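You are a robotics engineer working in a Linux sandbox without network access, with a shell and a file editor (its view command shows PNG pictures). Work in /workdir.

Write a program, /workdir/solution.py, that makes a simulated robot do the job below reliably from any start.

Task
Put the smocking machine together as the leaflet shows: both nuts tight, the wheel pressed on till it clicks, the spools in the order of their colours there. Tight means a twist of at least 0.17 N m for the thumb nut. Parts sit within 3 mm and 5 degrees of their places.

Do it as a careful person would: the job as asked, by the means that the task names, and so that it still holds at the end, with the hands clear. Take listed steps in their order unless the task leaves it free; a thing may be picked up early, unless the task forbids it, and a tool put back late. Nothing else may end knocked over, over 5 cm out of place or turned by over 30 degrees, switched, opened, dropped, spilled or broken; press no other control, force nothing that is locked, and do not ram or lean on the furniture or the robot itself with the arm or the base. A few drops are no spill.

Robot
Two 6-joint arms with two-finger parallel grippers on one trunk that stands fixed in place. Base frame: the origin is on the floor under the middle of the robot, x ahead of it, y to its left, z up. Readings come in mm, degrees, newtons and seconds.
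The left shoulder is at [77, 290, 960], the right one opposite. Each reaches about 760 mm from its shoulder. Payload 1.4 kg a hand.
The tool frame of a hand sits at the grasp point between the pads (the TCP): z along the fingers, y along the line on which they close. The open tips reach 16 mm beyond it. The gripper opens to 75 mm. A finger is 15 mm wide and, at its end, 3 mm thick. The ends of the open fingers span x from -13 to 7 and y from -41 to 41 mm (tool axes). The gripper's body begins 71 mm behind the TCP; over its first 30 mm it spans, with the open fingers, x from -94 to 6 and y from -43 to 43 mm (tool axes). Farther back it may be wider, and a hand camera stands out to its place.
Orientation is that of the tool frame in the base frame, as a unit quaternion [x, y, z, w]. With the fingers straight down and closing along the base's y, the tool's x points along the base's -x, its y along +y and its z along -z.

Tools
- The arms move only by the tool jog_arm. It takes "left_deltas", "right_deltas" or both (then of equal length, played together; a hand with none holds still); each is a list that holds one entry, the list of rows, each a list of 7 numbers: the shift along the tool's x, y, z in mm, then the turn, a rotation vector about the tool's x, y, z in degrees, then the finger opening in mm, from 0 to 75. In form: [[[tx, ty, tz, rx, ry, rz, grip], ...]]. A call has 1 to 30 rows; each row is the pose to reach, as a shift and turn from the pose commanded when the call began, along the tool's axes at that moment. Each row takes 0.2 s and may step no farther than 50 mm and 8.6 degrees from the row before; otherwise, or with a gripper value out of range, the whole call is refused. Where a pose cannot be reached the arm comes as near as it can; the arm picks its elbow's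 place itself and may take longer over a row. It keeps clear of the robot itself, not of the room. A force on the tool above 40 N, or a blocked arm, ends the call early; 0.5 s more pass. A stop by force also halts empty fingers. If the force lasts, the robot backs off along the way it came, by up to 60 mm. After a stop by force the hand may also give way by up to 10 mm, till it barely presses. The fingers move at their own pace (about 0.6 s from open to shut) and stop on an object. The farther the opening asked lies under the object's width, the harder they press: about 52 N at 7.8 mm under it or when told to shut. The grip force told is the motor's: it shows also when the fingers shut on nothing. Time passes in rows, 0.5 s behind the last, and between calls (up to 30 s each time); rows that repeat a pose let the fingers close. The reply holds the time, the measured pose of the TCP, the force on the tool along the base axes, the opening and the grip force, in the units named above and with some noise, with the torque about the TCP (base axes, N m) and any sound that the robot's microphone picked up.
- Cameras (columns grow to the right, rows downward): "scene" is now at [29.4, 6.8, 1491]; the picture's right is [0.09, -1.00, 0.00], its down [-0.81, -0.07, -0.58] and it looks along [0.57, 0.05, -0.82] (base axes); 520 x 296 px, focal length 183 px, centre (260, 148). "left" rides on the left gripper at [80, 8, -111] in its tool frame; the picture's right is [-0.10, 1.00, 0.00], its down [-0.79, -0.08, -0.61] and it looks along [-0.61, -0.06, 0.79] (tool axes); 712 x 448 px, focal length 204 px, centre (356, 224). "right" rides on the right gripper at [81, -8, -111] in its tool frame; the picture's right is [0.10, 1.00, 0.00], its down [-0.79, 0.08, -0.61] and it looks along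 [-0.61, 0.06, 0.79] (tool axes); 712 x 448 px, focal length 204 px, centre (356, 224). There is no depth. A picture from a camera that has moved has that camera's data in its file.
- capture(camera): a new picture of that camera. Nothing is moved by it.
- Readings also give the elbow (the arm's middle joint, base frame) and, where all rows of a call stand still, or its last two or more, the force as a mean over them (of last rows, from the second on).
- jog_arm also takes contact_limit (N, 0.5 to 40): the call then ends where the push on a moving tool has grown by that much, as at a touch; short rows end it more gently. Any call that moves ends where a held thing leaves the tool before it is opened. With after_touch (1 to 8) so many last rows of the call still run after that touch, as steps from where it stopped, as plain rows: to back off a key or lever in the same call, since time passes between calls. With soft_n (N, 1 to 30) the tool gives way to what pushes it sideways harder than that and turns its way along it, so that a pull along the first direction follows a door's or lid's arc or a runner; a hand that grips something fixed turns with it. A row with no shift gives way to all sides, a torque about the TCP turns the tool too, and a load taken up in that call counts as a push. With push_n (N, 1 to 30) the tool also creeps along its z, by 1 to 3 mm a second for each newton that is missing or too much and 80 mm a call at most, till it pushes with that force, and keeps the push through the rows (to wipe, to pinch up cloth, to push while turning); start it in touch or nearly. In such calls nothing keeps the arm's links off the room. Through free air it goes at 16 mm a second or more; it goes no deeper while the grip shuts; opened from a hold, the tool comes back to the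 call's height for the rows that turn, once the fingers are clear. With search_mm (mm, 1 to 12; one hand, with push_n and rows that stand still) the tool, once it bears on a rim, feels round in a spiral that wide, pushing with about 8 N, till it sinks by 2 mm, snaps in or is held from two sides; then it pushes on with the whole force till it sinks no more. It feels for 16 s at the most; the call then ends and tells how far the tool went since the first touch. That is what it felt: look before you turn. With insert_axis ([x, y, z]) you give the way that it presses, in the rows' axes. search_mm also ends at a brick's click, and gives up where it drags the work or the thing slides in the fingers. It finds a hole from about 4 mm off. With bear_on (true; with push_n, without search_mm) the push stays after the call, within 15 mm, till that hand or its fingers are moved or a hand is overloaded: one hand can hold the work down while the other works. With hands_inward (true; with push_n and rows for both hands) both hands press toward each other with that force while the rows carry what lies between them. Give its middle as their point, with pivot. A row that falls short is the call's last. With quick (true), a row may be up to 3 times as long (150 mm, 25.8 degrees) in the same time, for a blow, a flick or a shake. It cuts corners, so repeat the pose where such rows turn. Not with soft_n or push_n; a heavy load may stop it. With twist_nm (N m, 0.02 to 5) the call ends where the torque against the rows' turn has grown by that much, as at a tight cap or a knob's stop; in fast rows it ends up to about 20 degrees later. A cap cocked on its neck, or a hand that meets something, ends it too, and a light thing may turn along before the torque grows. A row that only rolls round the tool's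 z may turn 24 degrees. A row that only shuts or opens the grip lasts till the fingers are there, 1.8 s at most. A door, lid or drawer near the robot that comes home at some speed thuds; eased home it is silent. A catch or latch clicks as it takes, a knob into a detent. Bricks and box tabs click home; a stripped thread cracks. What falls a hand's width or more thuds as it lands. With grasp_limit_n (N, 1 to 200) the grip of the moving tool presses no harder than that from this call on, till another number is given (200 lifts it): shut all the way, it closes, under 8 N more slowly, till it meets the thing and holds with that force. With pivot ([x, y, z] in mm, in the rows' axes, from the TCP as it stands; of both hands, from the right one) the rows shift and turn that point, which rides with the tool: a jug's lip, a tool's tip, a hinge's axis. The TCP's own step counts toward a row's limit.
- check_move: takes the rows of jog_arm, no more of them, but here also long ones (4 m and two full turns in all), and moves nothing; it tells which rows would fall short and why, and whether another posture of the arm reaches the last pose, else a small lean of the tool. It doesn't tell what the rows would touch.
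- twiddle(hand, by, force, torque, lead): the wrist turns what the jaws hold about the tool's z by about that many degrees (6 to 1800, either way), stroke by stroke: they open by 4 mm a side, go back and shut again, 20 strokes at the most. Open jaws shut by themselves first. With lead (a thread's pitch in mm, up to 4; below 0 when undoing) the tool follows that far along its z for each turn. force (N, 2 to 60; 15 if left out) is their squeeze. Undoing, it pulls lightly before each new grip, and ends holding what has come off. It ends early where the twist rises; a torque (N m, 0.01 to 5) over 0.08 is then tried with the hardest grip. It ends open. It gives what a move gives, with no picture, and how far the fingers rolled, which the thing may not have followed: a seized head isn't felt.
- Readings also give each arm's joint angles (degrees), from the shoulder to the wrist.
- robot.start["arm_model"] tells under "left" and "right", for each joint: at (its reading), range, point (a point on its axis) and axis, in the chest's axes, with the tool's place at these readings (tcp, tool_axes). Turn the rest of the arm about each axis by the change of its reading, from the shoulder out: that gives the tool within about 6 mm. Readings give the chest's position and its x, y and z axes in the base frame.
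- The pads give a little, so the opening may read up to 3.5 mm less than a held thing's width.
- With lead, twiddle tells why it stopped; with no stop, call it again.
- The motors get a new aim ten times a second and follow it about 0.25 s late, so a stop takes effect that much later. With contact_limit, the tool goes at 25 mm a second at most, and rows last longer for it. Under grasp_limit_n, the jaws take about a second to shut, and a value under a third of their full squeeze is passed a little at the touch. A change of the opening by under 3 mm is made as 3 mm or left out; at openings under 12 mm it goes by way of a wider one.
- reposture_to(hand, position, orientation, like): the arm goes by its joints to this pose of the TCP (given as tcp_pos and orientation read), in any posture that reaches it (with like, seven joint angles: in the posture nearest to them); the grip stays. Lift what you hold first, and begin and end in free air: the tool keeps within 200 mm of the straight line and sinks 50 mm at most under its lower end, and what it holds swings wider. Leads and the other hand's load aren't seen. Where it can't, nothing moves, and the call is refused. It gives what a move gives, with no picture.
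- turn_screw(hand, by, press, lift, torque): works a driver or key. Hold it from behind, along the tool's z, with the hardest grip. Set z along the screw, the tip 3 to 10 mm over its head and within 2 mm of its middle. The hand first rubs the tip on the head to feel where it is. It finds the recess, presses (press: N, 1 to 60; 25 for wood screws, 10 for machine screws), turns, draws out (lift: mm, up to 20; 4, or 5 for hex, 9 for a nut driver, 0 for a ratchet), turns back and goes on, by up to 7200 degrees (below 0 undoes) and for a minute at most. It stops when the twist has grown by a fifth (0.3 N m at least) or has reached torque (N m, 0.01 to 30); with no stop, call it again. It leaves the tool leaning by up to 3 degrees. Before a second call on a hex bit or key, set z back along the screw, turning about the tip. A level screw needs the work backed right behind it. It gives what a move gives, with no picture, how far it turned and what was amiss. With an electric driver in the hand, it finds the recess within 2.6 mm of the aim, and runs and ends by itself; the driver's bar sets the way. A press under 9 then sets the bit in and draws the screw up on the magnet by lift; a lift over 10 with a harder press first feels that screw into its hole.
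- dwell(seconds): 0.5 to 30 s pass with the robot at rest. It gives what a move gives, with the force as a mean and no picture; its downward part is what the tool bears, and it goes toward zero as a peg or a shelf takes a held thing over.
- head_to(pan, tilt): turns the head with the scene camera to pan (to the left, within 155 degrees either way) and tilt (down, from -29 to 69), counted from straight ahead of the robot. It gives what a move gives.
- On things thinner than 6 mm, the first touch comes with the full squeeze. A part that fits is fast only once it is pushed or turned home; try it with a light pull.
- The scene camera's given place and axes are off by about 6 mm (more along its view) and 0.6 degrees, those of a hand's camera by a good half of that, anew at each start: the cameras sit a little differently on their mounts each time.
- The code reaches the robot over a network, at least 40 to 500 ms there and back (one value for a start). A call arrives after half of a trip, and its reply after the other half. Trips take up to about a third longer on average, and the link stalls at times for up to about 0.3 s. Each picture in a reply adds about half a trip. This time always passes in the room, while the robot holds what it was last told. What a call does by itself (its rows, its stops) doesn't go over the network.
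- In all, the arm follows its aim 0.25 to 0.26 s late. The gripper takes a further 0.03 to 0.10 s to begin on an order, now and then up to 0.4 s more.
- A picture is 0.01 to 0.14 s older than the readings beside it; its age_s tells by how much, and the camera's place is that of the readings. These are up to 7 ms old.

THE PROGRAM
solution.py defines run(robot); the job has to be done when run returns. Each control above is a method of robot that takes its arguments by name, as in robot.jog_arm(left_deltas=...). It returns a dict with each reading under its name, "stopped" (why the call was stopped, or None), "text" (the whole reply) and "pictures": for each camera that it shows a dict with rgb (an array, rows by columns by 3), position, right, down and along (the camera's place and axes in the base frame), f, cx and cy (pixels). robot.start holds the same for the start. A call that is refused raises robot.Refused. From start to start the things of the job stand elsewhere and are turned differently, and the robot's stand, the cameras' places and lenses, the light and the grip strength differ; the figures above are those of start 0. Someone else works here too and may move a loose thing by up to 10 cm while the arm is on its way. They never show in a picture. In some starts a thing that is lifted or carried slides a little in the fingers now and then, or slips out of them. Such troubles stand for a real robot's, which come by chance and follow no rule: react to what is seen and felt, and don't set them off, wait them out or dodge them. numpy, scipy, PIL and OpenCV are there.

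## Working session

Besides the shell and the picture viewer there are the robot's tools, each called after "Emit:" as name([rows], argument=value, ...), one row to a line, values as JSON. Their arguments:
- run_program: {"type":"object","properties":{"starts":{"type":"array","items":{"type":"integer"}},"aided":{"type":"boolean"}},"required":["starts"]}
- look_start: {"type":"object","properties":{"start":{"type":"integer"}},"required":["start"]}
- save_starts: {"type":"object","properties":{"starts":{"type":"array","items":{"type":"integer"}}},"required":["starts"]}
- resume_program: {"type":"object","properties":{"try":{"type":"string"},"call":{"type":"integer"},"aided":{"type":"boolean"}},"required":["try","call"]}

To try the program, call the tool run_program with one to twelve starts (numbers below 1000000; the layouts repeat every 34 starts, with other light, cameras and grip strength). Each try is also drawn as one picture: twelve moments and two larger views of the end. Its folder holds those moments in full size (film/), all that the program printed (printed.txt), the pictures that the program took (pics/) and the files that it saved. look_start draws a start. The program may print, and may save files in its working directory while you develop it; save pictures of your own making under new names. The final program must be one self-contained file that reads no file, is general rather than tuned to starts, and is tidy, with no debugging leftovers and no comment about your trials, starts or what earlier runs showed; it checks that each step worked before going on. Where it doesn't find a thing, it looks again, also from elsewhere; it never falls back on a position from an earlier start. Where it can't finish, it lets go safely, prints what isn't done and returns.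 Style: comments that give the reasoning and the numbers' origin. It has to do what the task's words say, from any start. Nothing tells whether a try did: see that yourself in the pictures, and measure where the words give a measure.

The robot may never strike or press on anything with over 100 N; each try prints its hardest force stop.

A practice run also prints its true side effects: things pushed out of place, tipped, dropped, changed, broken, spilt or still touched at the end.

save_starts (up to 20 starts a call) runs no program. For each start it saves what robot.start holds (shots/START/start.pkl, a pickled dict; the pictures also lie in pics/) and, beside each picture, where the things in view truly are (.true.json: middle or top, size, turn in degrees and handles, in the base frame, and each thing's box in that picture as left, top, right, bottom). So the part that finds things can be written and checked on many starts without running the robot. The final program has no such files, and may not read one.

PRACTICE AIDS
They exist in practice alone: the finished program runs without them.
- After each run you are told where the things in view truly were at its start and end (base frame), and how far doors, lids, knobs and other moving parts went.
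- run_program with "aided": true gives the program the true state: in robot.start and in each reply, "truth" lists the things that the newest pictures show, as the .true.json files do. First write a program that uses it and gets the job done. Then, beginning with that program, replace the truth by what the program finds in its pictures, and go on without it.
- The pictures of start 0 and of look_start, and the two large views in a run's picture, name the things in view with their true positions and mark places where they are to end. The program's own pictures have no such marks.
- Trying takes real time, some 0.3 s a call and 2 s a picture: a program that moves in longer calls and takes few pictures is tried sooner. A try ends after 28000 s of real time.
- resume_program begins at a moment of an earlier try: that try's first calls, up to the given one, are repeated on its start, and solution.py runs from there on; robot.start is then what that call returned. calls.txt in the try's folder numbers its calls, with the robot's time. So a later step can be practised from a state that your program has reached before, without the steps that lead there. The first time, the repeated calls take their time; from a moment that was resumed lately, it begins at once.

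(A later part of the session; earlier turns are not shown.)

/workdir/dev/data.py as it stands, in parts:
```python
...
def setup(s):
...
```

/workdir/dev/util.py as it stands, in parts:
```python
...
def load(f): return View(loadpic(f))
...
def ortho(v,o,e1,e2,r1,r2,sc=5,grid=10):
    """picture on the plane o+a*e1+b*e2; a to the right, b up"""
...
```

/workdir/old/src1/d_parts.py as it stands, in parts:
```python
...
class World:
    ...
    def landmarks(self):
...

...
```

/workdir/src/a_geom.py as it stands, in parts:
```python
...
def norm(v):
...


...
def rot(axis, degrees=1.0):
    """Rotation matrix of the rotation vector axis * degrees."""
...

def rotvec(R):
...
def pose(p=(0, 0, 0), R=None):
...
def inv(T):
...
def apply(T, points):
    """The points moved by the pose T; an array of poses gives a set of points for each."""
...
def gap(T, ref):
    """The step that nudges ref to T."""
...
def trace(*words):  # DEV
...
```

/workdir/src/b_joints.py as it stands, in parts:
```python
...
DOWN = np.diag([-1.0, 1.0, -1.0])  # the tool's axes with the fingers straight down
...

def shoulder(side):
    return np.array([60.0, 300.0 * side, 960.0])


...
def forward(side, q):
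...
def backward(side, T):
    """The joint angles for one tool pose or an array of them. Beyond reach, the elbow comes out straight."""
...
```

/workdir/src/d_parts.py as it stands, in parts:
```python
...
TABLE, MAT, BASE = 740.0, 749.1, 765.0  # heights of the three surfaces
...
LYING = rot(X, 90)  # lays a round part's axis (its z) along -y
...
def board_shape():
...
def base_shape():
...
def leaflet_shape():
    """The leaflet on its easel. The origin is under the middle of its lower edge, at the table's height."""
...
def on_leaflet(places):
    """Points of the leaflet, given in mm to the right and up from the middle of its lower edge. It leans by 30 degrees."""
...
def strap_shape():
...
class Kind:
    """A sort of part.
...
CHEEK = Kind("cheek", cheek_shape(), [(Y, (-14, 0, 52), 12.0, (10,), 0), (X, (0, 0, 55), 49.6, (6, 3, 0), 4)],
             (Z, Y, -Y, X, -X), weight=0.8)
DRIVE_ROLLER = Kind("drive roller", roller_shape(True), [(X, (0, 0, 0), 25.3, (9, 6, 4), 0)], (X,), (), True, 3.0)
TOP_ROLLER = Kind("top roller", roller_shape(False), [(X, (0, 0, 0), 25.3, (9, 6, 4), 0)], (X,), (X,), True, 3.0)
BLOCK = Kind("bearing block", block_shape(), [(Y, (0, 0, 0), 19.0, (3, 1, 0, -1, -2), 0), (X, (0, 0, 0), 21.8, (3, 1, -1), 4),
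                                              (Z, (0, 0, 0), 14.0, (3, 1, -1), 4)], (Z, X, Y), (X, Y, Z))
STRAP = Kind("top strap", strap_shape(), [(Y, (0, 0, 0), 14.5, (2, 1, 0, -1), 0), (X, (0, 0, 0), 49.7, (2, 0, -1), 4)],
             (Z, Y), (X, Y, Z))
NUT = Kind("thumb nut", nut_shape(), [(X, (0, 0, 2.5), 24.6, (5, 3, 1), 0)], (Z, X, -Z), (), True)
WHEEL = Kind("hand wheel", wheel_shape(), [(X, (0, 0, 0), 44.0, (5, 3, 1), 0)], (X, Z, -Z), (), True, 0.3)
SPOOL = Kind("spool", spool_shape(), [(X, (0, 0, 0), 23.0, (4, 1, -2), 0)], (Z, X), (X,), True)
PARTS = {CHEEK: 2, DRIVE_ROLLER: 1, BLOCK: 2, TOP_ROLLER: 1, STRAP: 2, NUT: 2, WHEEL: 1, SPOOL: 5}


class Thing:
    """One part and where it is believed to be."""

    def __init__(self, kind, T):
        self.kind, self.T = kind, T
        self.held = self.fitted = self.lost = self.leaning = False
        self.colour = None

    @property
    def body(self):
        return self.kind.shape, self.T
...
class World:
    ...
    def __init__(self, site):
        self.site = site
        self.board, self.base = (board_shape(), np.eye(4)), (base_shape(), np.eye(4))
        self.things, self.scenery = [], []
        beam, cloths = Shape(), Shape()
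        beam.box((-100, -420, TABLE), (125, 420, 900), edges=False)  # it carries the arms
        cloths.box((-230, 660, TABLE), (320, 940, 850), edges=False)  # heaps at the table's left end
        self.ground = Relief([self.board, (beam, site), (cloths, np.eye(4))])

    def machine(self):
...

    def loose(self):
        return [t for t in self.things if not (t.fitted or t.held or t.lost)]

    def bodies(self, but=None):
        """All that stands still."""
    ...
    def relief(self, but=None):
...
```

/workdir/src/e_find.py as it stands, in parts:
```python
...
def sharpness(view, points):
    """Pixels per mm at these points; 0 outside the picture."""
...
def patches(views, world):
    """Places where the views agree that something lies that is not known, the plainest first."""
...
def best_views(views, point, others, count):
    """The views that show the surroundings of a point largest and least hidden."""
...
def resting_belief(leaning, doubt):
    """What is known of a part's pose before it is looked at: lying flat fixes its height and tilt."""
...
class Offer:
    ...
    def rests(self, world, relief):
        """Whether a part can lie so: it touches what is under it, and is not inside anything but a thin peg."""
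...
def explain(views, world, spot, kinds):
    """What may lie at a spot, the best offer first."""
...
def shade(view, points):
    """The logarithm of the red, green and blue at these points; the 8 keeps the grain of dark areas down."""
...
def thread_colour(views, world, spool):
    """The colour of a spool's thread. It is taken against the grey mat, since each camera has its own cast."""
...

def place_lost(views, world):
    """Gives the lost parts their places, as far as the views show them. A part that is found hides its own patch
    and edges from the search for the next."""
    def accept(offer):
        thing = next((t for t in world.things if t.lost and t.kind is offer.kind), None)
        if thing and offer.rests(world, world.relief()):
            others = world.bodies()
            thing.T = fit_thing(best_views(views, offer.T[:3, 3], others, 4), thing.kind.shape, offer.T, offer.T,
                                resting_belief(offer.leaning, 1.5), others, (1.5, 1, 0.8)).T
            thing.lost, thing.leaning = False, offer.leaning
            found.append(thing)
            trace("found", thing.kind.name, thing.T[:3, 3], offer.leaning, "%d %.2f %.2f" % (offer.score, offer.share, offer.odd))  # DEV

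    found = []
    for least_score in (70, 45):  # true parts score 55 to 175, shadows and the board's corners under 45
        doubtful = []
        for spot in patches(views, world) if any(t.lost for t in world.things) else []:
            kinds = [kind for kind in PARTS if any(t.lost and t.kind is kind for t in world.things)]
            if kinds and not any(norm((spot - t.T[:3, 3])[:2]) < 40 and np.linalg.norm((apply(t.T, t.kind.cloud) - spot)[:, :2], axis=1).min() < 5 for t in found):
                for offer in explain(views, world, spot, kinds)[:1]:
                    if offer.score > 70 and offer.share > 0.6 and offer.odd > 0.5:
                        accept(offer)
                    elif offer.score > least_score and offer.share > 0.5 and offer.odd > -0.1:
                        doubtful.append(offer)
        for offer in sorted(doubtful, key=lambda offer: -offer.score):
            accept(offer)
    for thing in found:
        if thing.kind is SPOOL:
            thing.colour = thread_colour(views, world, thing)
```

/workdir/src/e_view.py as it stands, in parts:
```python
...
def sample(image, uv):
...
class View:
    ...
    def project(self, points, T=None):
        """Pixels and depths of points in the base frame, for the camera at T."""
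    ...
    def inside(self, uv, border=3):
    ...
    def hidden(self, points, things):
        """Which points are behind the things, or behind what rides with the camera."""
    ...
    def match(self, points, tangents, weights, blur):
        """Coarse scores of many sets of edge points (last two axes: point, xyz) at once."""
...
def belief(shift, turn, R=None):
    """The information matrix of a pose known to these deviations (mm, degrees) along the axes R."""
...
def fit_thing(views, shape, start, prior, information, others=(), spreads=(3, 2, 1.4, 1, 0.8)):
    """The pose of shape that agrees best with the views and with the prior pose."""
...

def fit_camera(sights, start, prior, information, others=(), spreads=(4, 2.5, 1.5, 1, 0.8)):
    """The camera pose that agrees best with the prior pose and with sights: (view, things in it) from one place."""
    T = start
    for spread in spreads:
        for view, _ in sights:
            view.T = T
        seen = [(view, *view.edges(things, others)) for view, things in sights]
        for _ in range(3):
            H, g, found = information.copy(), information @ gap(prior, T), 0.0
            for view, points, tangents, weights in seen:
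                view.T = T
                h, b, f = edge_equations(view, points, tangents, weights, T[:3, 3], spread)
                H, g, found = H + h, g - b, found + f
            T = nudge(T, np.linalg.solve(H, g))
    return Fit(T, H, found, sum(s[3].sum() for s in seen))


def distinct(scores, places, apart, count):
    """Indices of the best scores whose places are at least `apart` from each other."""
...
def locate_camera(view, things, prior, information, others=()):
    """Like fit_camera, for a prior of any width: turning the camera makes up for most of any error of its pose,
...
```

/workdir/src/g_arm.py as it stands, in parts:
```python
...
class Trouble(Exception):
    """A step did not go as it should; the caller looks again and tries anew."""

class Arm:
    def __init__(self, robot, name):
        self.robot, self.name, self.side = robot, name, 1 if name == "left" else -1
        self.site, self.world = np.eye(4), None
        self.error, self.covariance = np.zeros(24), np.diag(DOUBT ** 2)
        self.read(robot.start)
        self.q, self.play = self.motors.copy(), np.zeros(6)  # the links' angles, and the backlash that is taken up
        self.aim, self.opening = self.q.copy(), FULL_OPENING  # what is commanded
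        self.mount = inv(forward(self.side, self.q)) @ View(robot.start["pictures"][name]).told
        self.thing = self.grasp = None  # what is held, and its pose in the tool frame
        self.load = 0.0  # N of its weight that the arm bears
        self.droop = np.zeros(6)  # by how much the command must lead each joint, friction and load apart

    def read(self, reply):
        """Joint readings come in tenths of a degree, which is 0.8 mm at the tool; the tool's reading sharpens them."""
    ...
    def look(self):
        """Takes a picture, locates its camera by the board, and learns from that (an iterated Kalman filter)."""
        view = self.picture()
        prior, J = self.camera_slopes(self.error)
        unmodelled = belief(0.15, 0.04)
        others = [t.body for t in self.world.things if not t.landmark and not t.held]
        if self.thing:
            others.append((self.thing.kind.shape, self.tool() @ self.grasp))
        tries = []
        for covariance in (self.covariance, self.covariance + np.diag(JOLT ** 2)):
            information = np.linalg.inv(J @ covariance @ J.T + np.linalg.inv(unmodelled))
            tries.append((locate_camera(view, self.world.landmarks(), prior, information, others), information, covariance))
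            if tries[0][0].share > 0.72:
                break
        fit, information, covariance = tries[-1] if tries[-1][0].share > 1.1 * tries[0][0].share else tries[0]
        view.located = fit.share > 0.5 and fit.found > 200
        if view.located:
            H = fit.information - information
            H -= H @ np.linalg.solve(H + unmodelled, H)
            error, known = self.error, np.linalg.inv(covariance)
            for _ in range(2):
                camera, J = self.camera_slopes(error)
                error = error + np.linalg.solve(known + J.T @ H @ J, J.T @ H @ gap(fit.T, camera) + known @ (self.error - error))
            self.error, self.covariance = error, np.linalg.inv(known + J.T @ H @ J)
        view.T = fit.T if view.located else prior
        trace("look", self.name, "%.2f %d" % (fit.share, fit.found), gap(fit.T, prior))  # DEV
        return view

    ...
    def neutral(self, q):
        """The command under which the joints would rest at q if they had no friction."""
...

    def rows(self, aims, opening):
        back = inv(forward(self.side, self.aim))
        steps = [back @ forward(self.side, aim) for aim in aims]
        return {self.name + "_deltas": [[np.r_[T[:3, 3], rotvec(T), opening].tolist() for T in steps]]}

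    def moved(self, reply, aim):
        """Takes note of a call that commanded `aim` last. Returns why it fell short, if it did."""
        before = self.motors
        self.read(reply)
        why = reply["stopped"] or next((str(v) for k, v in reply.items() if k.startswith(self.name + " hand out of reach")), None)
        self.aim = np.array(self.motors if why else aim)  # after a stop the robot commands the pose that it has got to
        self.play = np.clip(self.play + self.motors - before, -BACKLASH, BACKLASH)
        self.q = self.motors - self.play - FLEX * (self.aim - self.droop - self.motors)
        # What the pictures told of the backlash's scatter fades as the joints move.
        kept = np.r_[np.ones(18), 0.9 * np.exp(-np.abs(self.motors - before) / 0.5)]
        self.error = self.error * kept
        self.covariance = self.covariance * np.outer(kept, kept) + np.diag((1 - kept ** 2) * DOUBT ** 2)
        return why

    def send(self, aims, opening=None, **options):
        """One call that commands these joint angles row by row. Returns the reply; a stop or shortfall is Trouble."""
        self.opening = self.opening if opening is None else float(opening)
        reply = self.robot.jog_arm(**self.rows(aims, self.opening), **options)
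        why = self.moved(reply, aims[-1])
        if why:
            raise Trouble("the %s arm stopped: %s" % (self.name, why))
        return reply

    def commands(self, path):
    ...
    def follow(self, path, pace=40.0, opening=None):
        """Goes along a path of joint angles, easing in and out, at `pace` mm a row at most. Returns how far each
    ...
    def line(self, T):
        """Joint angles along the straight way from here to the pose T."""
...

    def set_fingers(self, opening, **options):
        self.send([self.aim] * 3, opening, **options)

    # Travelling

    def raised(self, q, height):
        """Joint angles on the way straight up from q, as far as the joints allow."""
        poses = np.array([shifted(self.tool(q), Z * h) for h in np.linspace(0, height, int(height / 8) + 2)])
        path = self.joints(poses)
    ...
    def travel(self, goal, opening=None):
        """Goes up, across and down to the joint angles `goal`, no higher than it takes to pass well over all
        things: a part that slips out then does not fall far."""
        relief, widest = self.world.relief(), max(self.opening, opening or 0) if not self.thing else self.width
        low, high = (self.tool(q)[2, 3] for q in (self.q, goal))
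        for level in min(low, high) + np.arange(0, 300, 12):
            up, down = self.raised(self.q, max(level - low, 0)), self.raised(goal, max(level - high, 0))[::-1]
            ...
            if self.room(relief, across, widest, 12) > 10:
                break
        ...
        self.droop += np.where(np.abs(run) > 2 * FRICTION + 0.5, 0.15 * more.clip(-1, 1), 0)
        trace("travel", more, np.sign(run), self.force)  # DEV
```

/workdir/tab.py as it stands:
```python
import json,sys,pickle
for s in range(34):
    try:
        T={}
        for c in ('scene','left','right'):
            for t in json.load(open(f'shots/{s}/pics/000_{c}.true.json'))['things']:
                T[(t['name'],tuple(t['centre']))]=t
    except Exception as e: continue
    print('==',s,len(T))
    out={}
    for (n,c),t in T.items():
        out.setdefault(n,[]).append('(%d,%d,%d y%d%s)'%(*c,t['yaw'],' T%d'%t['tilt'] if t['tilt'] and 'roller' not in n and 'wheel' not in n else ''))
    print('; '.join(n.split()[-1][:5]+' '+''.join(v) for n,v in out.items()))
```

View /workdir/runs/024_start7/film.png

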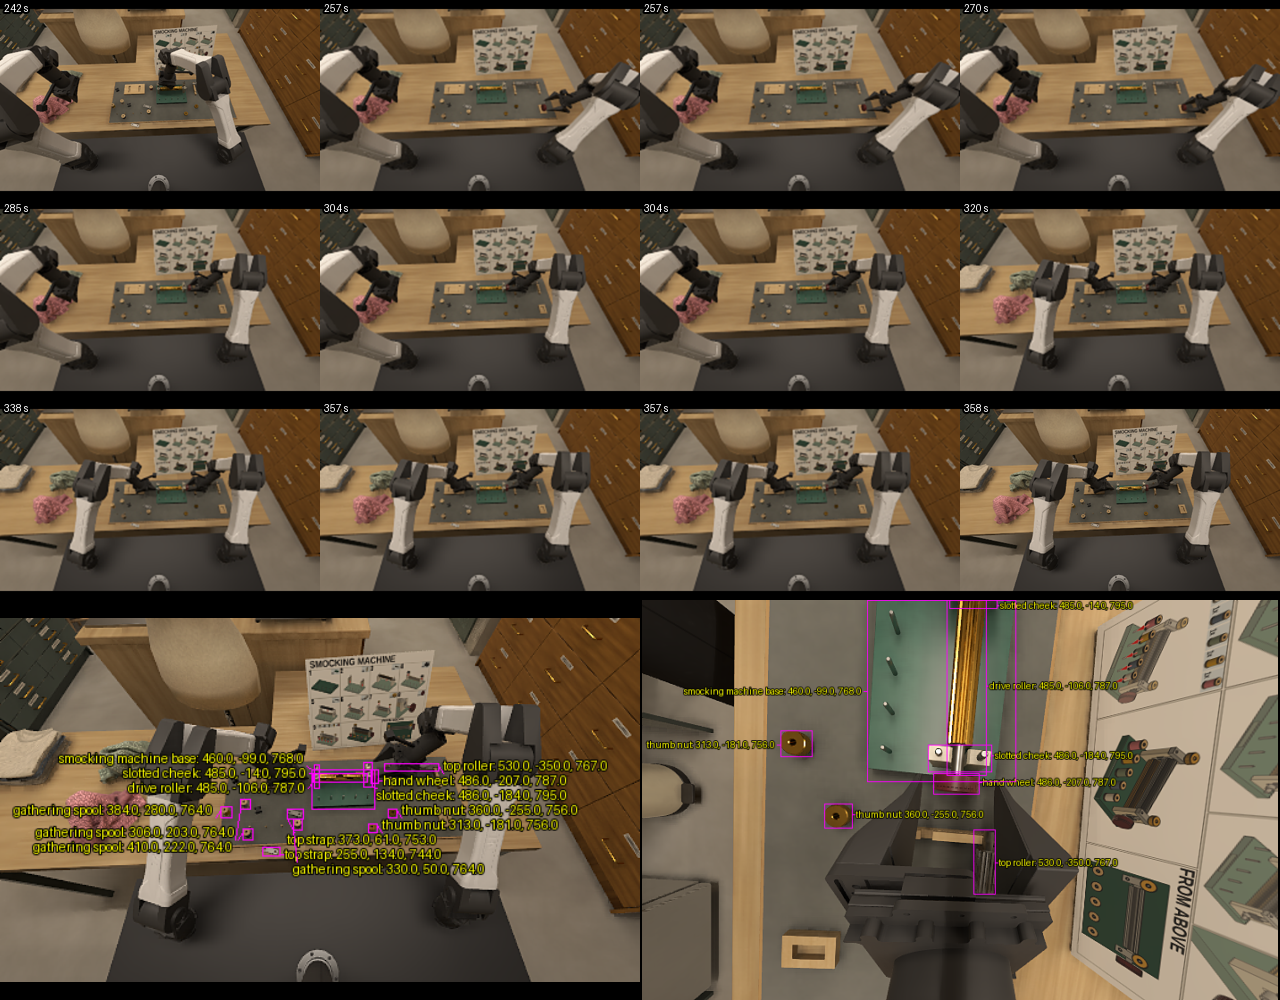

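```bash
cd /workdir && grep -v "^look\|^travel" runs/023_start7/printed.txt | cut -c1-230 | tail -45; ls runs/026_start8/pics | head -30; python tab.py | grep -A1 -E "== (1|6|21|18|15)$" | head -20
```

```text
  rim 7.7 [0. 0. 0.] [-0.83  0.29 -3.09 -0.02  0.37  0.07] [-2.9 -1.  -2.8]
  seat [-1.14  0.27  0.57  0.05  0.12  0.05] [8.3 2.4 5. ]
SEATED 0.91 [ 0.35  0.16  0.    0.57 -0.08 -0.11] released [ 0.06  0.56  1.05  0.08 -0.01  0.05]
[([255.0, 134.0, 744.0], -17.0, 0), ([485.0, -185.0, 824.0], -90.0, 0)]
right 0.00019154190473687926 True
sight thumb nut 0.82 150 [-0.47 -0.18  0.01  0.18  0.03 -0.01]
sight thumb nut 0.81 149 [ 0.12 -0.23  0.02  0.19  0.02 -0.  ]
  at part [ 0.39  0.98  0.32 -0.3   0.12 -0.08]
  at part [-2.58 -0.39 -0.26 -0.35  0.39 -0.2 ]
  at part [-0.22 -0.04  0.12 -0.32  0.17 -0.21]
  width 22.6 24.6 [-4.31 -0.15  1.23]
  held 0.82 116 [ 0.25  0.29  0.05  0.47 -0.48 -0.  ] [ 0.3   0.24  0.05  0.33 -0.62 -0.13]
  hold 0.83 117 [ 0.1   0.01 -0.17 -0.   -0.15  0.  ] 22.6 [-0.7  0.1 -4.8]
  hold 0.83 117 [ 0.01 -0.02 -0.02 -0.01 -0.13  0.  ] 22.6 [-8.5 -3.9 -2.3]
  hold 0.81 114 [-0.06 -0.05  0.14 -0.03  0.32  0.  ] 22.6 [-7.9 -3.   0.5]
[ 0.07 -0.25 12.55 -0.25 -0.13 -0.19]
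push [-0.54 -0.64  2.34 -0.38  0.05 -0.19] [-7.8 -2.2  4.6]
0 15 see 0.74 [-0.04 -0.9   6.66] [501.0, -185.0, 842.0] -90.0 0 miss [-1.32 -0.56 -1.15] end [ 0.2  -0.02  0.23  0.34] tq 0.67 0.11 [-7.29 -2.83  2.64] 13.3 23.4 []
1 15 see 0.77 [ 0.43 -0.92  6.22] [502.0, -185.0, 842.0] 125.0 0 miss [0.7  0.1  0.99] end [0.77 0.32 0.23 0.11] tq -0.22 0.1 [-8.03 -3.39  0.9 ] 11.2 23.4 []
2 15 see 0.76 [ 0.29 -0.76  5.6 ] [502.0, -185.0, 841.0] -18.0 0 miss [1.76 0.27 0.94] end [ 0.04  0.78 -0.23  0.14] tq 0.19 0.07 [-8.16 -3.08 -0.15] 11.8 23.8 []
3 15 see 0.74 [ 0.32 -0.86  5.47] [502.0, -185.0, 841.0] -159.0 0 miss [ 1.18  0.04 -0.28] end [-0.26  0.97 -2.04  0.28] tq 0.68 0.09 [3.37 0.19 2.26] 14.1 23.8 []
4 15 see 0.77 [ 0.21 -0.99  5.08] [501.0, -185.0, 840.0] 61.0 0 miss [0.76 1.29 0.67] end [1.03 0.45 0.66 0.42] tq -0.01 0.09 [-7.91 -2.96  1.12] 14.8 24.2 []
5 15 see 0.76 [ 0.21 -1.11  4.85] [502.0, -185.0, 840.0] -79.0 0 miss [1.48 0.6  0.45] end [-0.81 -0.33 -0.35  0.59] tq 1.68 0.12 [-7.03 -2.82  0.72] 10.3 24.2 []
6 15 see 0.82 [-0.04 -1.39  4.52] [501.0, -185.0, 840.0] 143.0 0 miss [1.15 1.36 0.73] end [ 0.48 -1.39  0.23  0.11] tq 0.87 0.1 [-2.45 -1.35  0.87] 13.6 24.2 []
7 15 see 0.73 [ 0.09 -1.08  4.  ] [501.0, -185.0, 839.0] 4.0 0 miss [ 0.91 -0.04  1.25] end [-1.66  1.87 -2.34  0.28] tq 0.70 0.08 [-8.53 -2.79  0.07] 11.5 23.4 []
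8 15 see 0.77 [-0.23 -1.21  3.73] [501.0, -185.0, 839.0] -128.0 0 miss [0.82 0.65 1.31] end [-0.56  0.84 -1.86  0.42] tq 0.93 0.05 [-8.26 -3.2   0.05] 13.9 23.4 []
9 15 see 0.75 [ 0.17 -1.11  3.29] [501.0, -185.0, 838.0] 92.0 0 miss [0.04 0.52 1.79] end [ 0.05  0.05 -0.91  0.28] tq 0.47 0.06 [3.01 0.17 4.91] 11.0 23.4 []
10 15 see 0.77 [ 0.15 -0.81  2.7 ] [501.0, -185.0, 838.0] -54.0 0 miss [-0.16  0.61  0.35] end [-0.69 -0.62  0.16  0.1 ] tq 0.96 0.09 [5.26 0.75 4.62] 11.6 23.4 []
11 15 see 0.73 [ 0.01 -1.34  2.62] [501.0, -185.0, 838.0] 163.0 0 miss [1.56 0.47 1.49] end [ 0.41 -0.11 -0.6   0.07] tq 0.13 0.13 [-5.71 -2.42  0.06] 14.1 23.4 []
12 15 see 0.77 [ 0.01 -1.29  2.06] [501.0, -185.0, 837.0] 20.0 0 miss [0.84 0.42 1.49] end [-1.2   0.66 -1.51  0.41] tq 1.04 0.11 [-4.54 -1.83  0.01] 12.8 23.8 []
13 15 see 0.79 [ 0.   -0.64  1.31] [501.0, -185.0, 837.0] -120.0 0 miss [ 0.74 -0.38  0.47] end [0.1  0.8  0.29 0.53] tq 0.05 0.07 [-8.07 -3.19  0.84] 14.9 24.2 []
14 15 see 0.77 [-0.22 -0.97  1.  ] [501.0, -185.0, 836.0] 100.0 0 miss [0.49 1.05 1.32] end [ 0.16 -0.13 -0.15 -0.04] tq 0.55 0.07 [-7.35 -2.86  0.55] 14.9 24.2 []
15 15 see 0.76 [ 0.05 -0.87  0.82] [501.0, -185.0, 836.0] -40.0 0 miss [ 0.92 -0.23  1.11] end [-1.65  1.01 -0.75  0.76] tq 1.10 0.14 [-7.9  -3.16 -0.23] 14.7 24.2 []
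16 15 see 0.76 [-0.26 -0.66  0.24] [501.0, -185.0, 836.0] -107.0 0 miss [0.36 1.26 1.07] end [-0.51  0.19 -0.77  0.56] tq 0.71 0.14 [-8.42 -2.98 -0.29] 15.2 24.2 []
17 15 see 0.79 [-0.1  -0.62  0.37] [501.0, -185.0, 836.0] -107.0 0 miss [0.99 0.16 1.28] end [-1.48  1.98 -0.9   0.64] tq 0.88 0.15 [-1.13 -0.91  1.13] 15.3 24.2 []
18 15 see 0.79 [-0.03 -0.73  0.23] [501.0, -185.0, 836.0] -108.0 0 miss [0.49 0.9  1.28] end [-0.61  1.08 -0.36  0.24] tq 0.67 0.13 [-7.5  -2.69 -0.34] 14.8 24.2 []
19 15 see 0.76 [ 0.15 -1.29  0.82] [502.0, -185.0, 836.0] -108.0 0 miss [0.55 0.63 1.28] end [-0.08 -0.11 -0.49  0.79] tq 0.87 0.16 [-7.94 -3.36  0.18] 14.1 24.2 []
20 15 see 0.77 [-0.08 -0.4   0.06] [501.0, -185.0, 836.0] -108.0 0 miss [-1.15  0.88 -0.5 ] end [-0.81  0.32 -0.64  0.94] tq 1.17 0.18 [-7.76 -3.34 -0.02] 14.8 24.2 []
21 15 see 0.78 [-0.3  -0.94  0.38] [501.0, -185.0, 836.0] -109.0 0 miss [0.87 0.99 1.17] end [ 0.28 -0.9  -0.71  0.78] tq 0.76 0.17 [-8.07 -3.15 -0.25] 14.9 24.2 []
22 8 see 0.75 [-0.06 -0.36  0.06] [501.0, -185.0, 836.0] -109.0 0 miss [ 1.7  -0.13  1.38] end [-0.9   0.23 -1.5   0.77] tq 0.95 0.11 [6.16 1.3  4.39] 9.4 24.2 []
23 25 see 0.76 [-0.2  -0.95  0.44] [501.0, -185.0, 836.0] -113.0 0 miss [0.17 0.6  1.36] end [-0.72 -0.22 -0.59  1.39] tq 1.18 0.3 [-3.78 -1.78  0.41] 23.5 23.8 []
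24 35 see 0.75 [-0.28 -1.14  0.71] [501.0, -185.0, 836.0] -115.0 0 miss [3.05 0.01 1.41] end [-1.09  0.13 -0.32  2.32] tq 1.93 0.45 [-2.43 -1.61  0.78] 34.3 23.0 []
25 45 see 0.78 [-0.39 -0.66  0.03] [501.0, -185.0, 836.0] -122.0 0 miss [0.23 0.86 1.54] end [-0.3  -1.32 -0.67  1.35] tq 1.45 0.28 [-8.08 -3.    0.01] 36.9 23.0 []
26 58 see 0.79 [-0.25 -0.99  0.33] [501.0, -185.0, 836.0] -126.0 0 miss [0.75 0.34 0.55] end [-1.63  2.24 -0.76  1.37] tq 0.85 0.25 [-2.54 -0.94  2.19] 58.2 23.4 []
556.9062743186951 785.1
000_left.json
000_left.png
000_right.json
000_right.png
000_scene.json
000_scene.png
005_scene.json
005_scene.png
008_left.json
008_left.png
011_left.json
011_left.png
013_left.json
013_left.png
016_left.json
016_left.png
018_left.json
018_left.png
021_left.json
021_left.png
023_left.json
023_left.png
026_left.json
026_left.png
029_left.json
029_left.png
031_left.json
031_left.png
037_right.json
037_right.png
```

```bash
cd /workdir && export OMP_NUM_THREADS=1 && cat > dev/w1.py <<'EOF'
from data import *
vs,w,th=setup(8)
v=vs[-1]; T=w.scenery[0][1]
o=apply(T,on_leaflet([(0,0)]))[0]; e1=apply(T,on_leaflet([(1,0)]))[0]-o; e2=apply(T,on_leaflet([(0,1)]))[0]-o
cv2.imwrite('/tmp/a.png',ortho(v,o,e1,e2,(-215,215),(-5,305),3,0))
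EOF
cd dev && python w1.py
```

```text
(no output)
```

View /tmp/a.png

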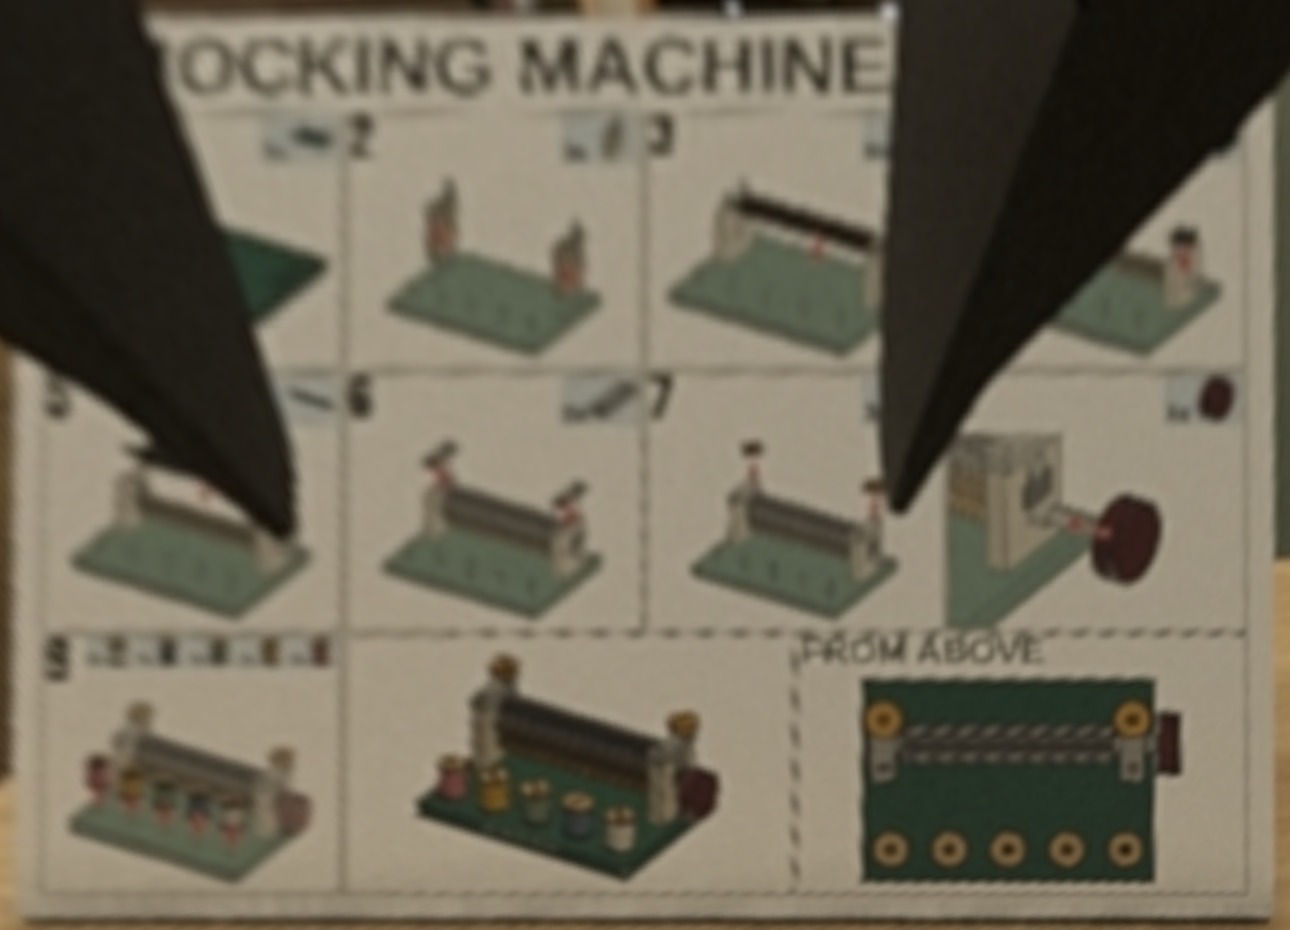

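```bash
cd /workdir && export OMP_NUM_THREADS=1 && python - <<'EOF'
import pickle,glob
log,_=pickle.load(open('runs/024_start7/log.pkl','rb'))
for n,name,k,q in log:
    if 'snap' in q.get('text',''): print({a:b for a,b in q.items() if a not in('truth','text')}); print(q['text'])
for f in sorted(glob.glob('runs/*/log.pkl')):
    try: log,_=pickle.load(open(f,'rb'))
    except Exception as e: continue
    for e in log:
        n,name,k,q=e
        if q.get('stopped') or q.get('heard') or q.get('refused'): print(f,n,name,q.get('clock'),q.get('stopped'),q.get('heard'),q.get('refused'),q.get('left_gripper_width'),q.get('right_gripper_width'))
EOF
ls runs/026_start8 runs/026_start8/film; tail -5 runs/026_start8/calls.txt; nproc
```

```text
{'stopped': None, 'clock': 340.9, 'left_tcp_pos': [483.4, 8.2, 792.9], 'left_orientation': [0.695, -0.658, 0.168, 0.236], 'left_force': [3.1, 10.0, -0.5], 'left_mean force': [1.28, 9.86, -0.94], 'left_moment': [0.08, 0.08, -0.03], 'left_gripper_width': 0.0, 'left_grip_force': 40.4, 'left_joint angles': [20.7, 54.9, 0.0, 80.1, 36.5, 57.3, 116.4], 'left_elbow': [281.0, 216.0, 1111.9], 'right_tcp_pos': [482.7, -211.5, 798.2], 'right_orientation': [0.666, 0.685, 0.218, -0.199], 'right_force': [-4.6, -19.3, 6.1], 'right_mean force': [-4.73, -19.43, 6.17], 'right_moment': [0.08, -0.01, 0.04], 'right_gripper_width': 42.5, 'right_grip_force': 57.9, 'right_joint angles': [-5.7, 49.6, 0.0, 89.6, 43.3, 55.7, 81.9], 'right_elbow': [280.2, -322.0, 1130.9], "left joints allow a turn about the tool's z of": [240.0, 0.0], "right joints allow a turn about the tool's z of": [30.0, -210.0], 'chest position': [-0.1, -0.3, 960.1], 'chest axes': [[1.0, 0.0, 0.0001], [0.0, 1.0, 0.0002], [-0.0001, -0.0002, 1.0]], 'head pan, tilt': [-2.7, 62.0], 'heard': 'snap', 'pictures':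 {}}
clock: 340.9
left_tcp_pos: [483.4, 8.2, 792.9]
left_orientation: [0.695, -0.658, 0.168, 0.236]
left_force: [3.1, 10.0, -0.5]
left_mean force: [1.28, 9.86, -0.94]
left_moment: [0.08, 0.08, -0.03]
left_gripper_width: 0.0
left_grip_force: 40.4
left_joint angles: [20.7, 54.9, 0.0, 80.1, 36.5, 57.3, 116.4]
left_elbow: [281.0, 216.0, 1111.9]
right_tcp_pos: [482.7, -211.5, 798.2]
right_orientation: [0.666, 0.685, 0.218, -0.199]
right_force: [-4.6, -19.3, 6.1]
right_mean force: [-4.73, -19.43, 6.17]
right_moment: [0.08, -0.01, 0.04]
right_gripper_width: 42.5
right_grip_force: 57.9
right_joint angles: [-5.7, 49.6, 0.0, 89.6, 43.3, 55.7, 81.9]
right_elbow: [280.2, -322.0, 1130.9]
left joints allow a turn about the tool's z of: [240.0, 0.0]
right joints allow a turn about the tool's z of: [30.0, -210.0]
chest position: [-0.1, -0.3, 960.1]
chest axes: [[1.0, 0.0, 0.0001], [0.0, 1.0, 0.0002], [-0.0001, -0.0002, 1.0]]
head pan, tilt: [-2.7, 62.0]
heard: snap
runs/011_start7/log.pkl 32 jog_arm 75.6 stopped in row 4 (right hand): the force on the tool passed its limit at 46 N (the readings are from after the stop); the commanded pose is now the measured one None None 74.9 0.0
runs/017_start7/log.pkl 96 jog_arm 215.2 stopped in row 7 (right hand): the held thing left the tool; the commanded pose is now the measured one None None 27.3 0.0
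runs/018_start7/log.pkl 112 jog_arm 251.3 stopped in row 4 (right hand): the force on the tool passed its limit at 40 N (the readings are from after the stop); the commanded pose is now the measured one None None 27.3 37.8
runs/021_start7/log.pkl 151 jog_arm 332.8 stopped in row 6 (right hand): the held thing left the tool; the commanded pose is now the measured one None None 27.3 0.0
runs/022_start7/log.pkl 160 twiddle 380.4 the arm has no room for the strokes None None 27.3 24.2
runs/022_start7/log.pkl 162 twiddle 407.1 the arm has no room for the strokes None None 27.3 24.2
runs/022_start7/log.pkl 164 twiddle 434.9 the arm has no room for the strokes None None 27.3 24.2
runs/022_start7/log.pkl 166 twiddle 462.3 the arm has no room for the strokes None None 27.3 23.8
runs/022_start7/log.pkl 168 twiddle 487.0 the arm has no room for the strokes None None 27.3 22.2
runs/022_start7/log.pkl 170 twiddle 513.1 the arm has no room for the strokes None None 27.3 20.7
runs/022_start7/log.pkl 172 twiddle 514.7 the grip shut on nothing None None 27.3 0.0
runs/022_start7/log.pkl 174 twiddle 517.6 the jaws are shut, and hold nothing None None 27.3 0.0
runs/024_start7/log.pkl 154 jog_arm 340.9 None snap None 0.0 42.5
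runs/026_start8:
calls.txt
film
film.png
log.pkl
pics
printed.txt
solution.py
trace.txt
views.pkl

runs/026_start8/film:
00_0s.png
01_7s.png
02_14s.png
03_19s.png
04_27s.png
05_33s.png
06_47s.png
07_52s.png
08_58s.png
09_67s.png
10_85s.png
11_85s.png
42 74.2 s jog_arm
43 74.4 s capture
44 78.6 s jog_arm
45 78.8 s capture
46 84.6 s jog_arm
1
```

```bash
cd /workdir && cp -r src old/src2 && python - <<'EOF'
import re
def sub(f,a,b,n=1):
    s=open(f).read(); assert s.count(a)>=1,(f,a); assert n!=1 or s.count(a)==1,(f,a,s.count(a)); open(f,'w').write(s.replace(a,b))
f='src/d_parts.py'
sub(f,'''STRAP = Kind("top strap", strap_shape(), [(Y, (0, 0, 0), 14.5, (2, 1, 0, -1), 0), (X, (0, 0, 0), 49.7, (2, 0, -1), 4)],
             (Z, Y), (X, Y, Z))''','''STRAP = Kind("top strap", strap_shape(), [(Y, (0, 0, 0), 14.5, (2, 1, 0, -1), 0), (X, (0, 0, 0), 49.7, (2, 0, -1), 4),
                                          (Z, (0, 0, 0), 8.7, (3, 1), 4)], (Z, Y), (X, Y, Z))''')
sub(f,'''PARTS = {CHEEK: 2, DRIVE_ROLLER: 1, BLOCK: 2, TOP_ROLLER: 1, STRAP: 2, NUT: 2, WHEEL: 1, SPOOL: 5}


class Thing:
    """One part and where it is believed to be."""

    def __init__(self, kind, T):
        self.kind, self.T = kind, T
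        self.held = self.fitted = self.lost = self.leaning = False
        self.colour = None
''','''PARTS = {CHEEK: 2, DRIVE_ROLLER: 1, BLOCK: 2, TOP_ROLLER: 1, STRAP: 2, NUT: 2, WHEEL: 1, SPOOL: 5}
# How a part sits in the board's rack, cradle or stand. Whether it is there is for the pictures to tell.
HOLDERS = [(CHEEK, pose((50, 215, 751))), (CHEEK, pose((50, 285, 751))), (DRIVE_ROLLER, pose((0, -250, 766.8), LYING)),
           (TOP_ROLLER, pose((70, -250, 766.8), LYING)), (WHEEL, pose((-123.5, -320, 772.7), LYING))]


class Thing:
    """One part and where it is believed to be; if it is lost, where it was seen last, or None."""

    def __init__(self, kind):
        self.kind, self.T, self.colour = kind, None, None
        self.lost, self.held, self.fitted, self.leaning = True, False, False, False
''')
sub(f,'''        self.things, self.scenery = [], []
''','''        self.things, self.scenery = [Thing(kind) for kind, count in PARTS.items() for _ in range(count)], []
''')
sub(f,'''    def loose(self):
''','''    def move_base(self, T):
        """The base lies loose on the mat, and takes along what is fitted to it."""
        for thing in self.things:
            if thing.fitted:
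                thing.T = T @ inv(self.base[1]) @ thing.T
        self.base = self.base[0], T

    def lost(self):
        return [t for t in self.things if t.lost]

    def loose(self):
''')
f='src/b_joints.py'
sub(f,'''def shoulder(side):''','''def pointing(p, azimuth, tilt):
    """The tool at p, its fingers tilted from straight down toward the azimuth, closing along a level line."""
    return pose(p, rot(Z, azimuth) @ rot(Y, -tilt) @ DOWN)


def shoulder(side):''')
f='src/g_arm.py'
sub(f,'''        others = [t.body for t in self.world.things if not t.landmark and not t.held]
''','''        landmarks, others = [self.world.board] + self.world.machine(), [t.body for t in self.world.loose()]
''')
sub(f,'locate_camera(view, self.world.landmarks(), prior','locate_camera(view, landmarks, prior')
sub(f,'''        self.load = 0.0  # N of its weight that the arm bears
''','''        self.hold, self.held_width = None, 0.0  # the number of that grasp, and the opening that it gave
        self.load = 0.0  # N of its weight that the arm bears
        self.heard = ""  # the sounds during its calls
''')
sub(f,'''        self.read(reply)
        why =''','''        self.read(reply)
        self.heard += " " + str(reply.get("heard") or "")
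        why =''')
sub(f,'''        reply = self.robot.jog_arm(**self.rows(aims, self.opening), **options)
        why = self.moved(reply, aims[-1])
        if why:
            raise Trouble("the %s arm stopped: %s" % (self.name, why))
        return reply
''','''        jog({self: aims}, **options)
''')
sub(f,'''        """One call that commands these joint angles row by row. Returns the reply; a stop or shortfall is Trouble."""
''','')
sub(f,'''    def rows(self, aims, opening):
        back = inv(forward(self.side, self.aim))
        steps = [back @ forward(self.side, aim) for aim in aims]
        return {self.name + "_deltas": [[np.r_[T[:3, 3], rotvec(T), opening].tolist() for T in steps]]}
''','''    def rows(self, aims):
        back = inv(forward(self.side, self.aim))
        steps = [back @ forward(self.side, aim) for aim in aims]
        return [[np.r_[T[:3, 3], rotvec(T), self.opening].tolist() for T in steps]]
''')
sub(f,'''class Arm:
''','''def jog(aims, **options):
    """One call that commands joint angles row by row, given for one arm or both. Falling short is Trouble."""
    robot = next(iter(aims)).robot
    try:
        reply = robot.jog_arm(**{arm.name + "_deltas": arm.rows(rows) for arm, rows in aims.items()}, **options)
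    except robot.Refused as refusal:
        raise Trouble("a move was refused: %s" % refusal) from None
    for why in [arm.moved(reply, rows[-1]) for arm, rows in aims.items()]:
        if why:
            raise Trouble(why)


class Arm:
''')
sub(f,'''    def set_fingers(self, opening, **options):
        self.send([self.aim] * 3, opening, **options)
''','''    def set_fingers(self, opening, **options):
        self.send([self.aim] * 3, opening, **options)

    def ease(self):
        """Rows that take the command back to where the joints are, so that the tool presses on nothing."""
        aim = self.neutral(self.q)
        return list(np.linspace(self.aim, aim, 2 + int(np.abs(aim - self.aim).max() / 3))[1:]) + [aim]
''')
sub(f,'''        trace("travel", more, np.sign(run), self.force)  # DEV
''','''
    def park(self):
        """Goes high up in front of its own shoulder, out of the other arm's way and of the scene camera's view."""
        goal = backward(self.side, pointing((330, 400 * self.side, 950), 0, 0))
        if not self.world:
            self.follow(np.linspace(self.q, goal, 10))
        elif np.abs(self.q - goal).max() > 8:
            self.travel(goal)
''')
f='src/e_view.py'
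sub(f,'''def fit_camera(sights''','''def fit_anyway(views, shape, starts, information, others=(), spreads=(3, 2, 1.4, 1, 0.8)):
    """The best of the fits from several starts. The first is the likeliest, so another must beat it by a tenth."""
    fits = [fit_thing(views, shape, T, T, information, others, spreads) for T in starts]
    worth = np.array([fit.found - fit.visible / 3 for fit in fits])
    worth[0] += 0.1 * abs(worth[0])
    return fits[worth.argmax()]


def fit_camera(sights''')
EOF
cat > /tmp/tail.py <<'EOF'
def check_loose(views, world):
    """Marks the loose parts as lost that the views should show well and don't. Returns them."""
    gone = []
    for thing in world.loose():
        others = world.bodies(but=thing)
        near = [view for view in best_views(views, thing.T[:3, 3], others, 3) if sharpness(view, thing.T[:3, 3]) > 0.6]
        if near:
            fit = fit_thing(near, thing.kind.shape, thing.T, thing.T, resting_belief(thing.leaning, 1.5), others, (2, 1.3, 0.9))
            if fit.visible > 70 and fit.share < 0.5: trace("  weak", thing.kind.name, thing.T[:3, 3], "%.2f %d" % (fit.share, fit.visible))  # DEV
            if fit.visible > 70 and fit.share < 0.3:
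                gone.append(thing)
    for thing in gone:
        thing.lost = True
    return gone


def check_holders(views, world):
    """Looks for lost parts in the board's rack, cradle and stand."""
    for kind, T in HOLDERS:
        thing = next((t for t in world.lost() if t.kind is kind), None)
        if thing and all(norm(t.T[:3, 3] - T[:3, 3]) > 15 for t in world.loose()):
            others = world.bodies()
            starts = [T @ pose(Z * slid) for slid in ((0, -6, 6, -12, 12) if kind in (DRIVE_ROLLER, TOP_ROLLER) else (0,))]
            near = best_views(views, T[:3, 3], others, 4)
            fit = fit_anyway(near, kind.shape, starts, belief((1, 1.5, 0.3), 0.5), others)
            trace("holder", kind.name, "%.2f %d" % (fit.share, fit.found), gap(fit.T, T))  # DEV
            if fit.share > 0.5 and fit.found > 100:
                thing.T, thing.lost, thing.leaning = fit.T, False, False


def place_lost(views, world):
    """Gives the lost parts their places, as far as the views show them. A part that is found hides its own patch
    and edges from the search for the next."""
    def accept(offer):
        mine = [t for t in world.lost() if t.kind is offer.kind]
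        if mine and offer.rests(world, world.relief()):
            thing, others = min(mine, key=lambda t: 0 if t.T is None else norm(t.T[:3, 3] - offer.T[:3, 3])), world.bodies()
            thing.T = fit_thing(best_views(views, offer.T[:3, 3], others, 4), thing.kind.shape, offer.T, offer.T,
                                resting_belief(offer.leaning, 1.5), others, (1.5, 1, 0.8)).T
            thing.lost, thing.leaning = False, offer.leaning
            found.append(thing)
            trace("found", thing.kind.name, thing.T[:3, 3], thing.T[2, :3], offer.leaning, "%d %.2f %.2f" % (offer.score, offer.share, offer.odd))  # DEV

    def taken(spot):
        return any(np.linalg.norm((apply(t.T, t.kind.cloud) - spot)[:, :2], axis=1).min() < 5 for t in found)

    check_holders(views, world)
    found = []
    for least_score in (70, 45):  # a part's outline scores 55 or more, shadows and the board's corners under 45
        doubtful = []
        for spot in patches(views, world) if world.lost() else []:
            kinds = [kind for kind in PARTS if any(t.kind is kind for t in world.lost())]
            for offer in explain(views, world, spot, kinds)[:1] if kinds and not taken(spot) else []:
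                if offer.score > 70 and offer.share > 0.6 and offer.odd > 0.5:
                    accept(offer)
                elif offer.score > least_score and offer.share > 0.5 and offer.odd > -0.1:
                    doubtful.append(offer)
        for offer in sorted(doubtful, key=lambda offer: -offer.score):
            accept(offer)
    for thing in found:
        if thing.kind is SPOOL:
            thing.colour = thread_colour(views, world, thing)
EOF
python - <<'EOF'
s=open('/workdir/src/e_find.py').read()
i=s.index('def place_lost(')
open('/workdir/src/e_find.py','w').write(s[:i]+open('/tmp/tail.py').read())
EOF
cat > src/h_board.py <<'EOF'
from g_arm import *
# ----------------------------------------------------------------------------
# Finding the board, and the machine's base on it
# ----------------------------------------------------------------------------


def find_board(view):
    """The board's pose in the robot's base frame from a scene picture, or None. The machine's green base is the
    greenest patch of that size at table height in front of the robot; the edges then give the exact place."""
    x, y = np.meshgrid(np.arange(200, 850, 4.0), np.arange(-600, 600, 4.0), indexing="ij")
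    uv = view.project(np.stack([x, y, np.full_like(x, BASE)], -1))[0]
    green = np.clip(-sample(view.tone, uv)[..., 1], 0, 0.3) * view.inside(uv)
    inner, outer = cv2.blur(green, (50, 35)), cv2.blur(green, (70, 55))
    best = np.unravel_index((1.5 * inner - outer).argmax(), x.shape)
    guess, board, base = pose((x[best], y[best], 0)), board_shape(), base_shape()
    board.rows, board.solids = np.vstack([board.rows, base.rows]), board.solids + base.solids
    information = belief((25, 25, 0.1), (0.01, 0.01, 10))
    fits = [fit_thing([view], board, guess @ pose(R=rot(Z, yaw)), guess, information, spreads=(3, 2, 1.4, 1)) for yaw in (0, -7, 7, -14, 14)]
    fit = max(fits, key=lambda f: f.found)
    trace("board", fit.T[:3, 3], rotvec(fit.T), "%.2f" % fit.share)  # DEV
    return fit.T if fit.share > 0.3 else None


def follow_base(view, world, held=()):
    """Measures the base against the board alone, for the work pushes it about. Less than half a mm is scatter."""
    shape, T = world.base
    seen_from, others = view.T, [t.body for t in world.things if not (t.held or t.lost)] + list(held)
    camera = fit_camera([(view, [world.board])], view.T, view.T, belief(2, 0.5), others + [world.base], (3, 2, 1.4, 1, 0.8))
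    view.T = camera.T
    fit = fit_thing([view], shape, T, T, belief((3, 3, 0.01), (0.001, 0.001, 2)), others, (5, 3, 2, 1.4, 1, 0.8))
    view.T = seen_from
    step = gap(fit.T, T)
    trace("base", "%.2f %d %.2f %d" % (camera.share, camera.found, fit.share, fit.found), step[[0, 1, 5]], gap(fit.T, np.eye(4))[[0, 1, 5]])  # DEV
    if min(camera.found, fit.found) > 250 and min(camera.share, fit.share) > 0.55 and norm(step * [1, 1, 0, 0, 0, 1.7]) > 0.5:
        world.move_base(fit.T)
EOF
cat > src/h_leaflet.py <<'EOF'
from h_board import *
# ----------------------------------------------------------------------------
# The leaflet
# ----------------------------------------------------------------------------

LEAFLET = leaflet_shape()
DRAWN_THREADS = np.linspace((-63.7, 43.3), (-8.1, 25.5), 5)  # the spools in its drawing of the finished machine


def find_leaflet(view):
    """The leaflet's pose from a picture that shows all of it somewhere behind the board, or None."""
    poses = np.array([pose((x, y, TABLE), rot(Z, yaw)) for yaw in range(-36, 37, 3) for x in range(140, 380, 5) for y in range(-350, 300, 5)])
    points, tangents = LEAFLET.rows[::6, :3], LEAFLET.rows[::6, 3:6]
    scores = np.concatenate([view.match(apply(T, points), tangents @ T[:, :3, :3].swapaxes(1, 2), LEAFLET.rows[::6, 6], 1.5)
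                             for T in np.array_split(poses, 50)])
    fits = [fit_thing([view], LEAFLET, poses[k], poses[k], belief((10, 10, 2), (0.5, 0.5, 3)), spreads=(2, 1.4, 1, 0.8))
            for k in distinct(scores, poses[:, :3, 3], 12, 4)]
    fit = max(fits, key=lambda f: f.found)
    trace("leaflet", fit.T[:3, 3], rotvec(fit.T), "%.2f" % fit.share)  # DEV
    return fit.T if fit.share > 0.5 else None


def drawn_colours(view, T):
    """The threads' colours in the drawing on the leaflet at T, from the left and against its paper, or None if the
    view does not show them."""
    fit = fit_thing([view], LEAFLET, T, T, belief(2, 0.5), spreads=(2, 1.4, 1, 0.8))
    spread = np.mgrid[-2:2.1:0.5, -2:2.1:0.5].reshape(2, -1).T
    dabs = [apply(fit.T, on_leaflet(places)) for places in [spread * 3 + (-70, 70)] + list(spread + DRAWN_THREADS[:, None])]
    trace("drawing", "%.2f" % fit.share, gap(fit.T, T), sharpness(view, np.vstack(dabs)).min(), view.hidden(np.vstack(dabs), []).any())  # DEV
    if fit.share < 0.45 or sharpness(view, np.vstack(dabs)).min() < 0.45 or view.hidden(np.vstack(dabs), []).any():
        return None
    paper, *threads = [np.median(shade(view, points), axis=0) for points in dabs]
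    return np.array(threads) - paper


def match_colours(drawn, seen):
    """For each drawn colour the number of the seen one that it is. Print and thread differ in shade, so each set
    is first centred and scaled by itself, in brightness (which counts least) and two colour differences."""
    def standard(colours):
        x = np.array(colours) @ [[0.3, 1, 0.5], [0.5, -1, 0.5], [0.2, 0, -1]]
        x = np.tanh((x - np.median(x, axis=0)) / [0.6, 0.25, 0.25])
        return (x - x.mean(0)) / x.std(0) * [0.3, 1, 1]

    drawn, seen = standard(drawn), standard(seen)
    trace("colours", np.sort([((drawn - seen[list(o)]) ** 2).sum() for o in itertools.permutations(range(5))])[:3])  # DEV
    return min(itertools.permutations(range(len(seen))), key=lambda order: ((drawn - seen[list(order)]) ** 2).sum())
EOF
```

```text
(no output)
```

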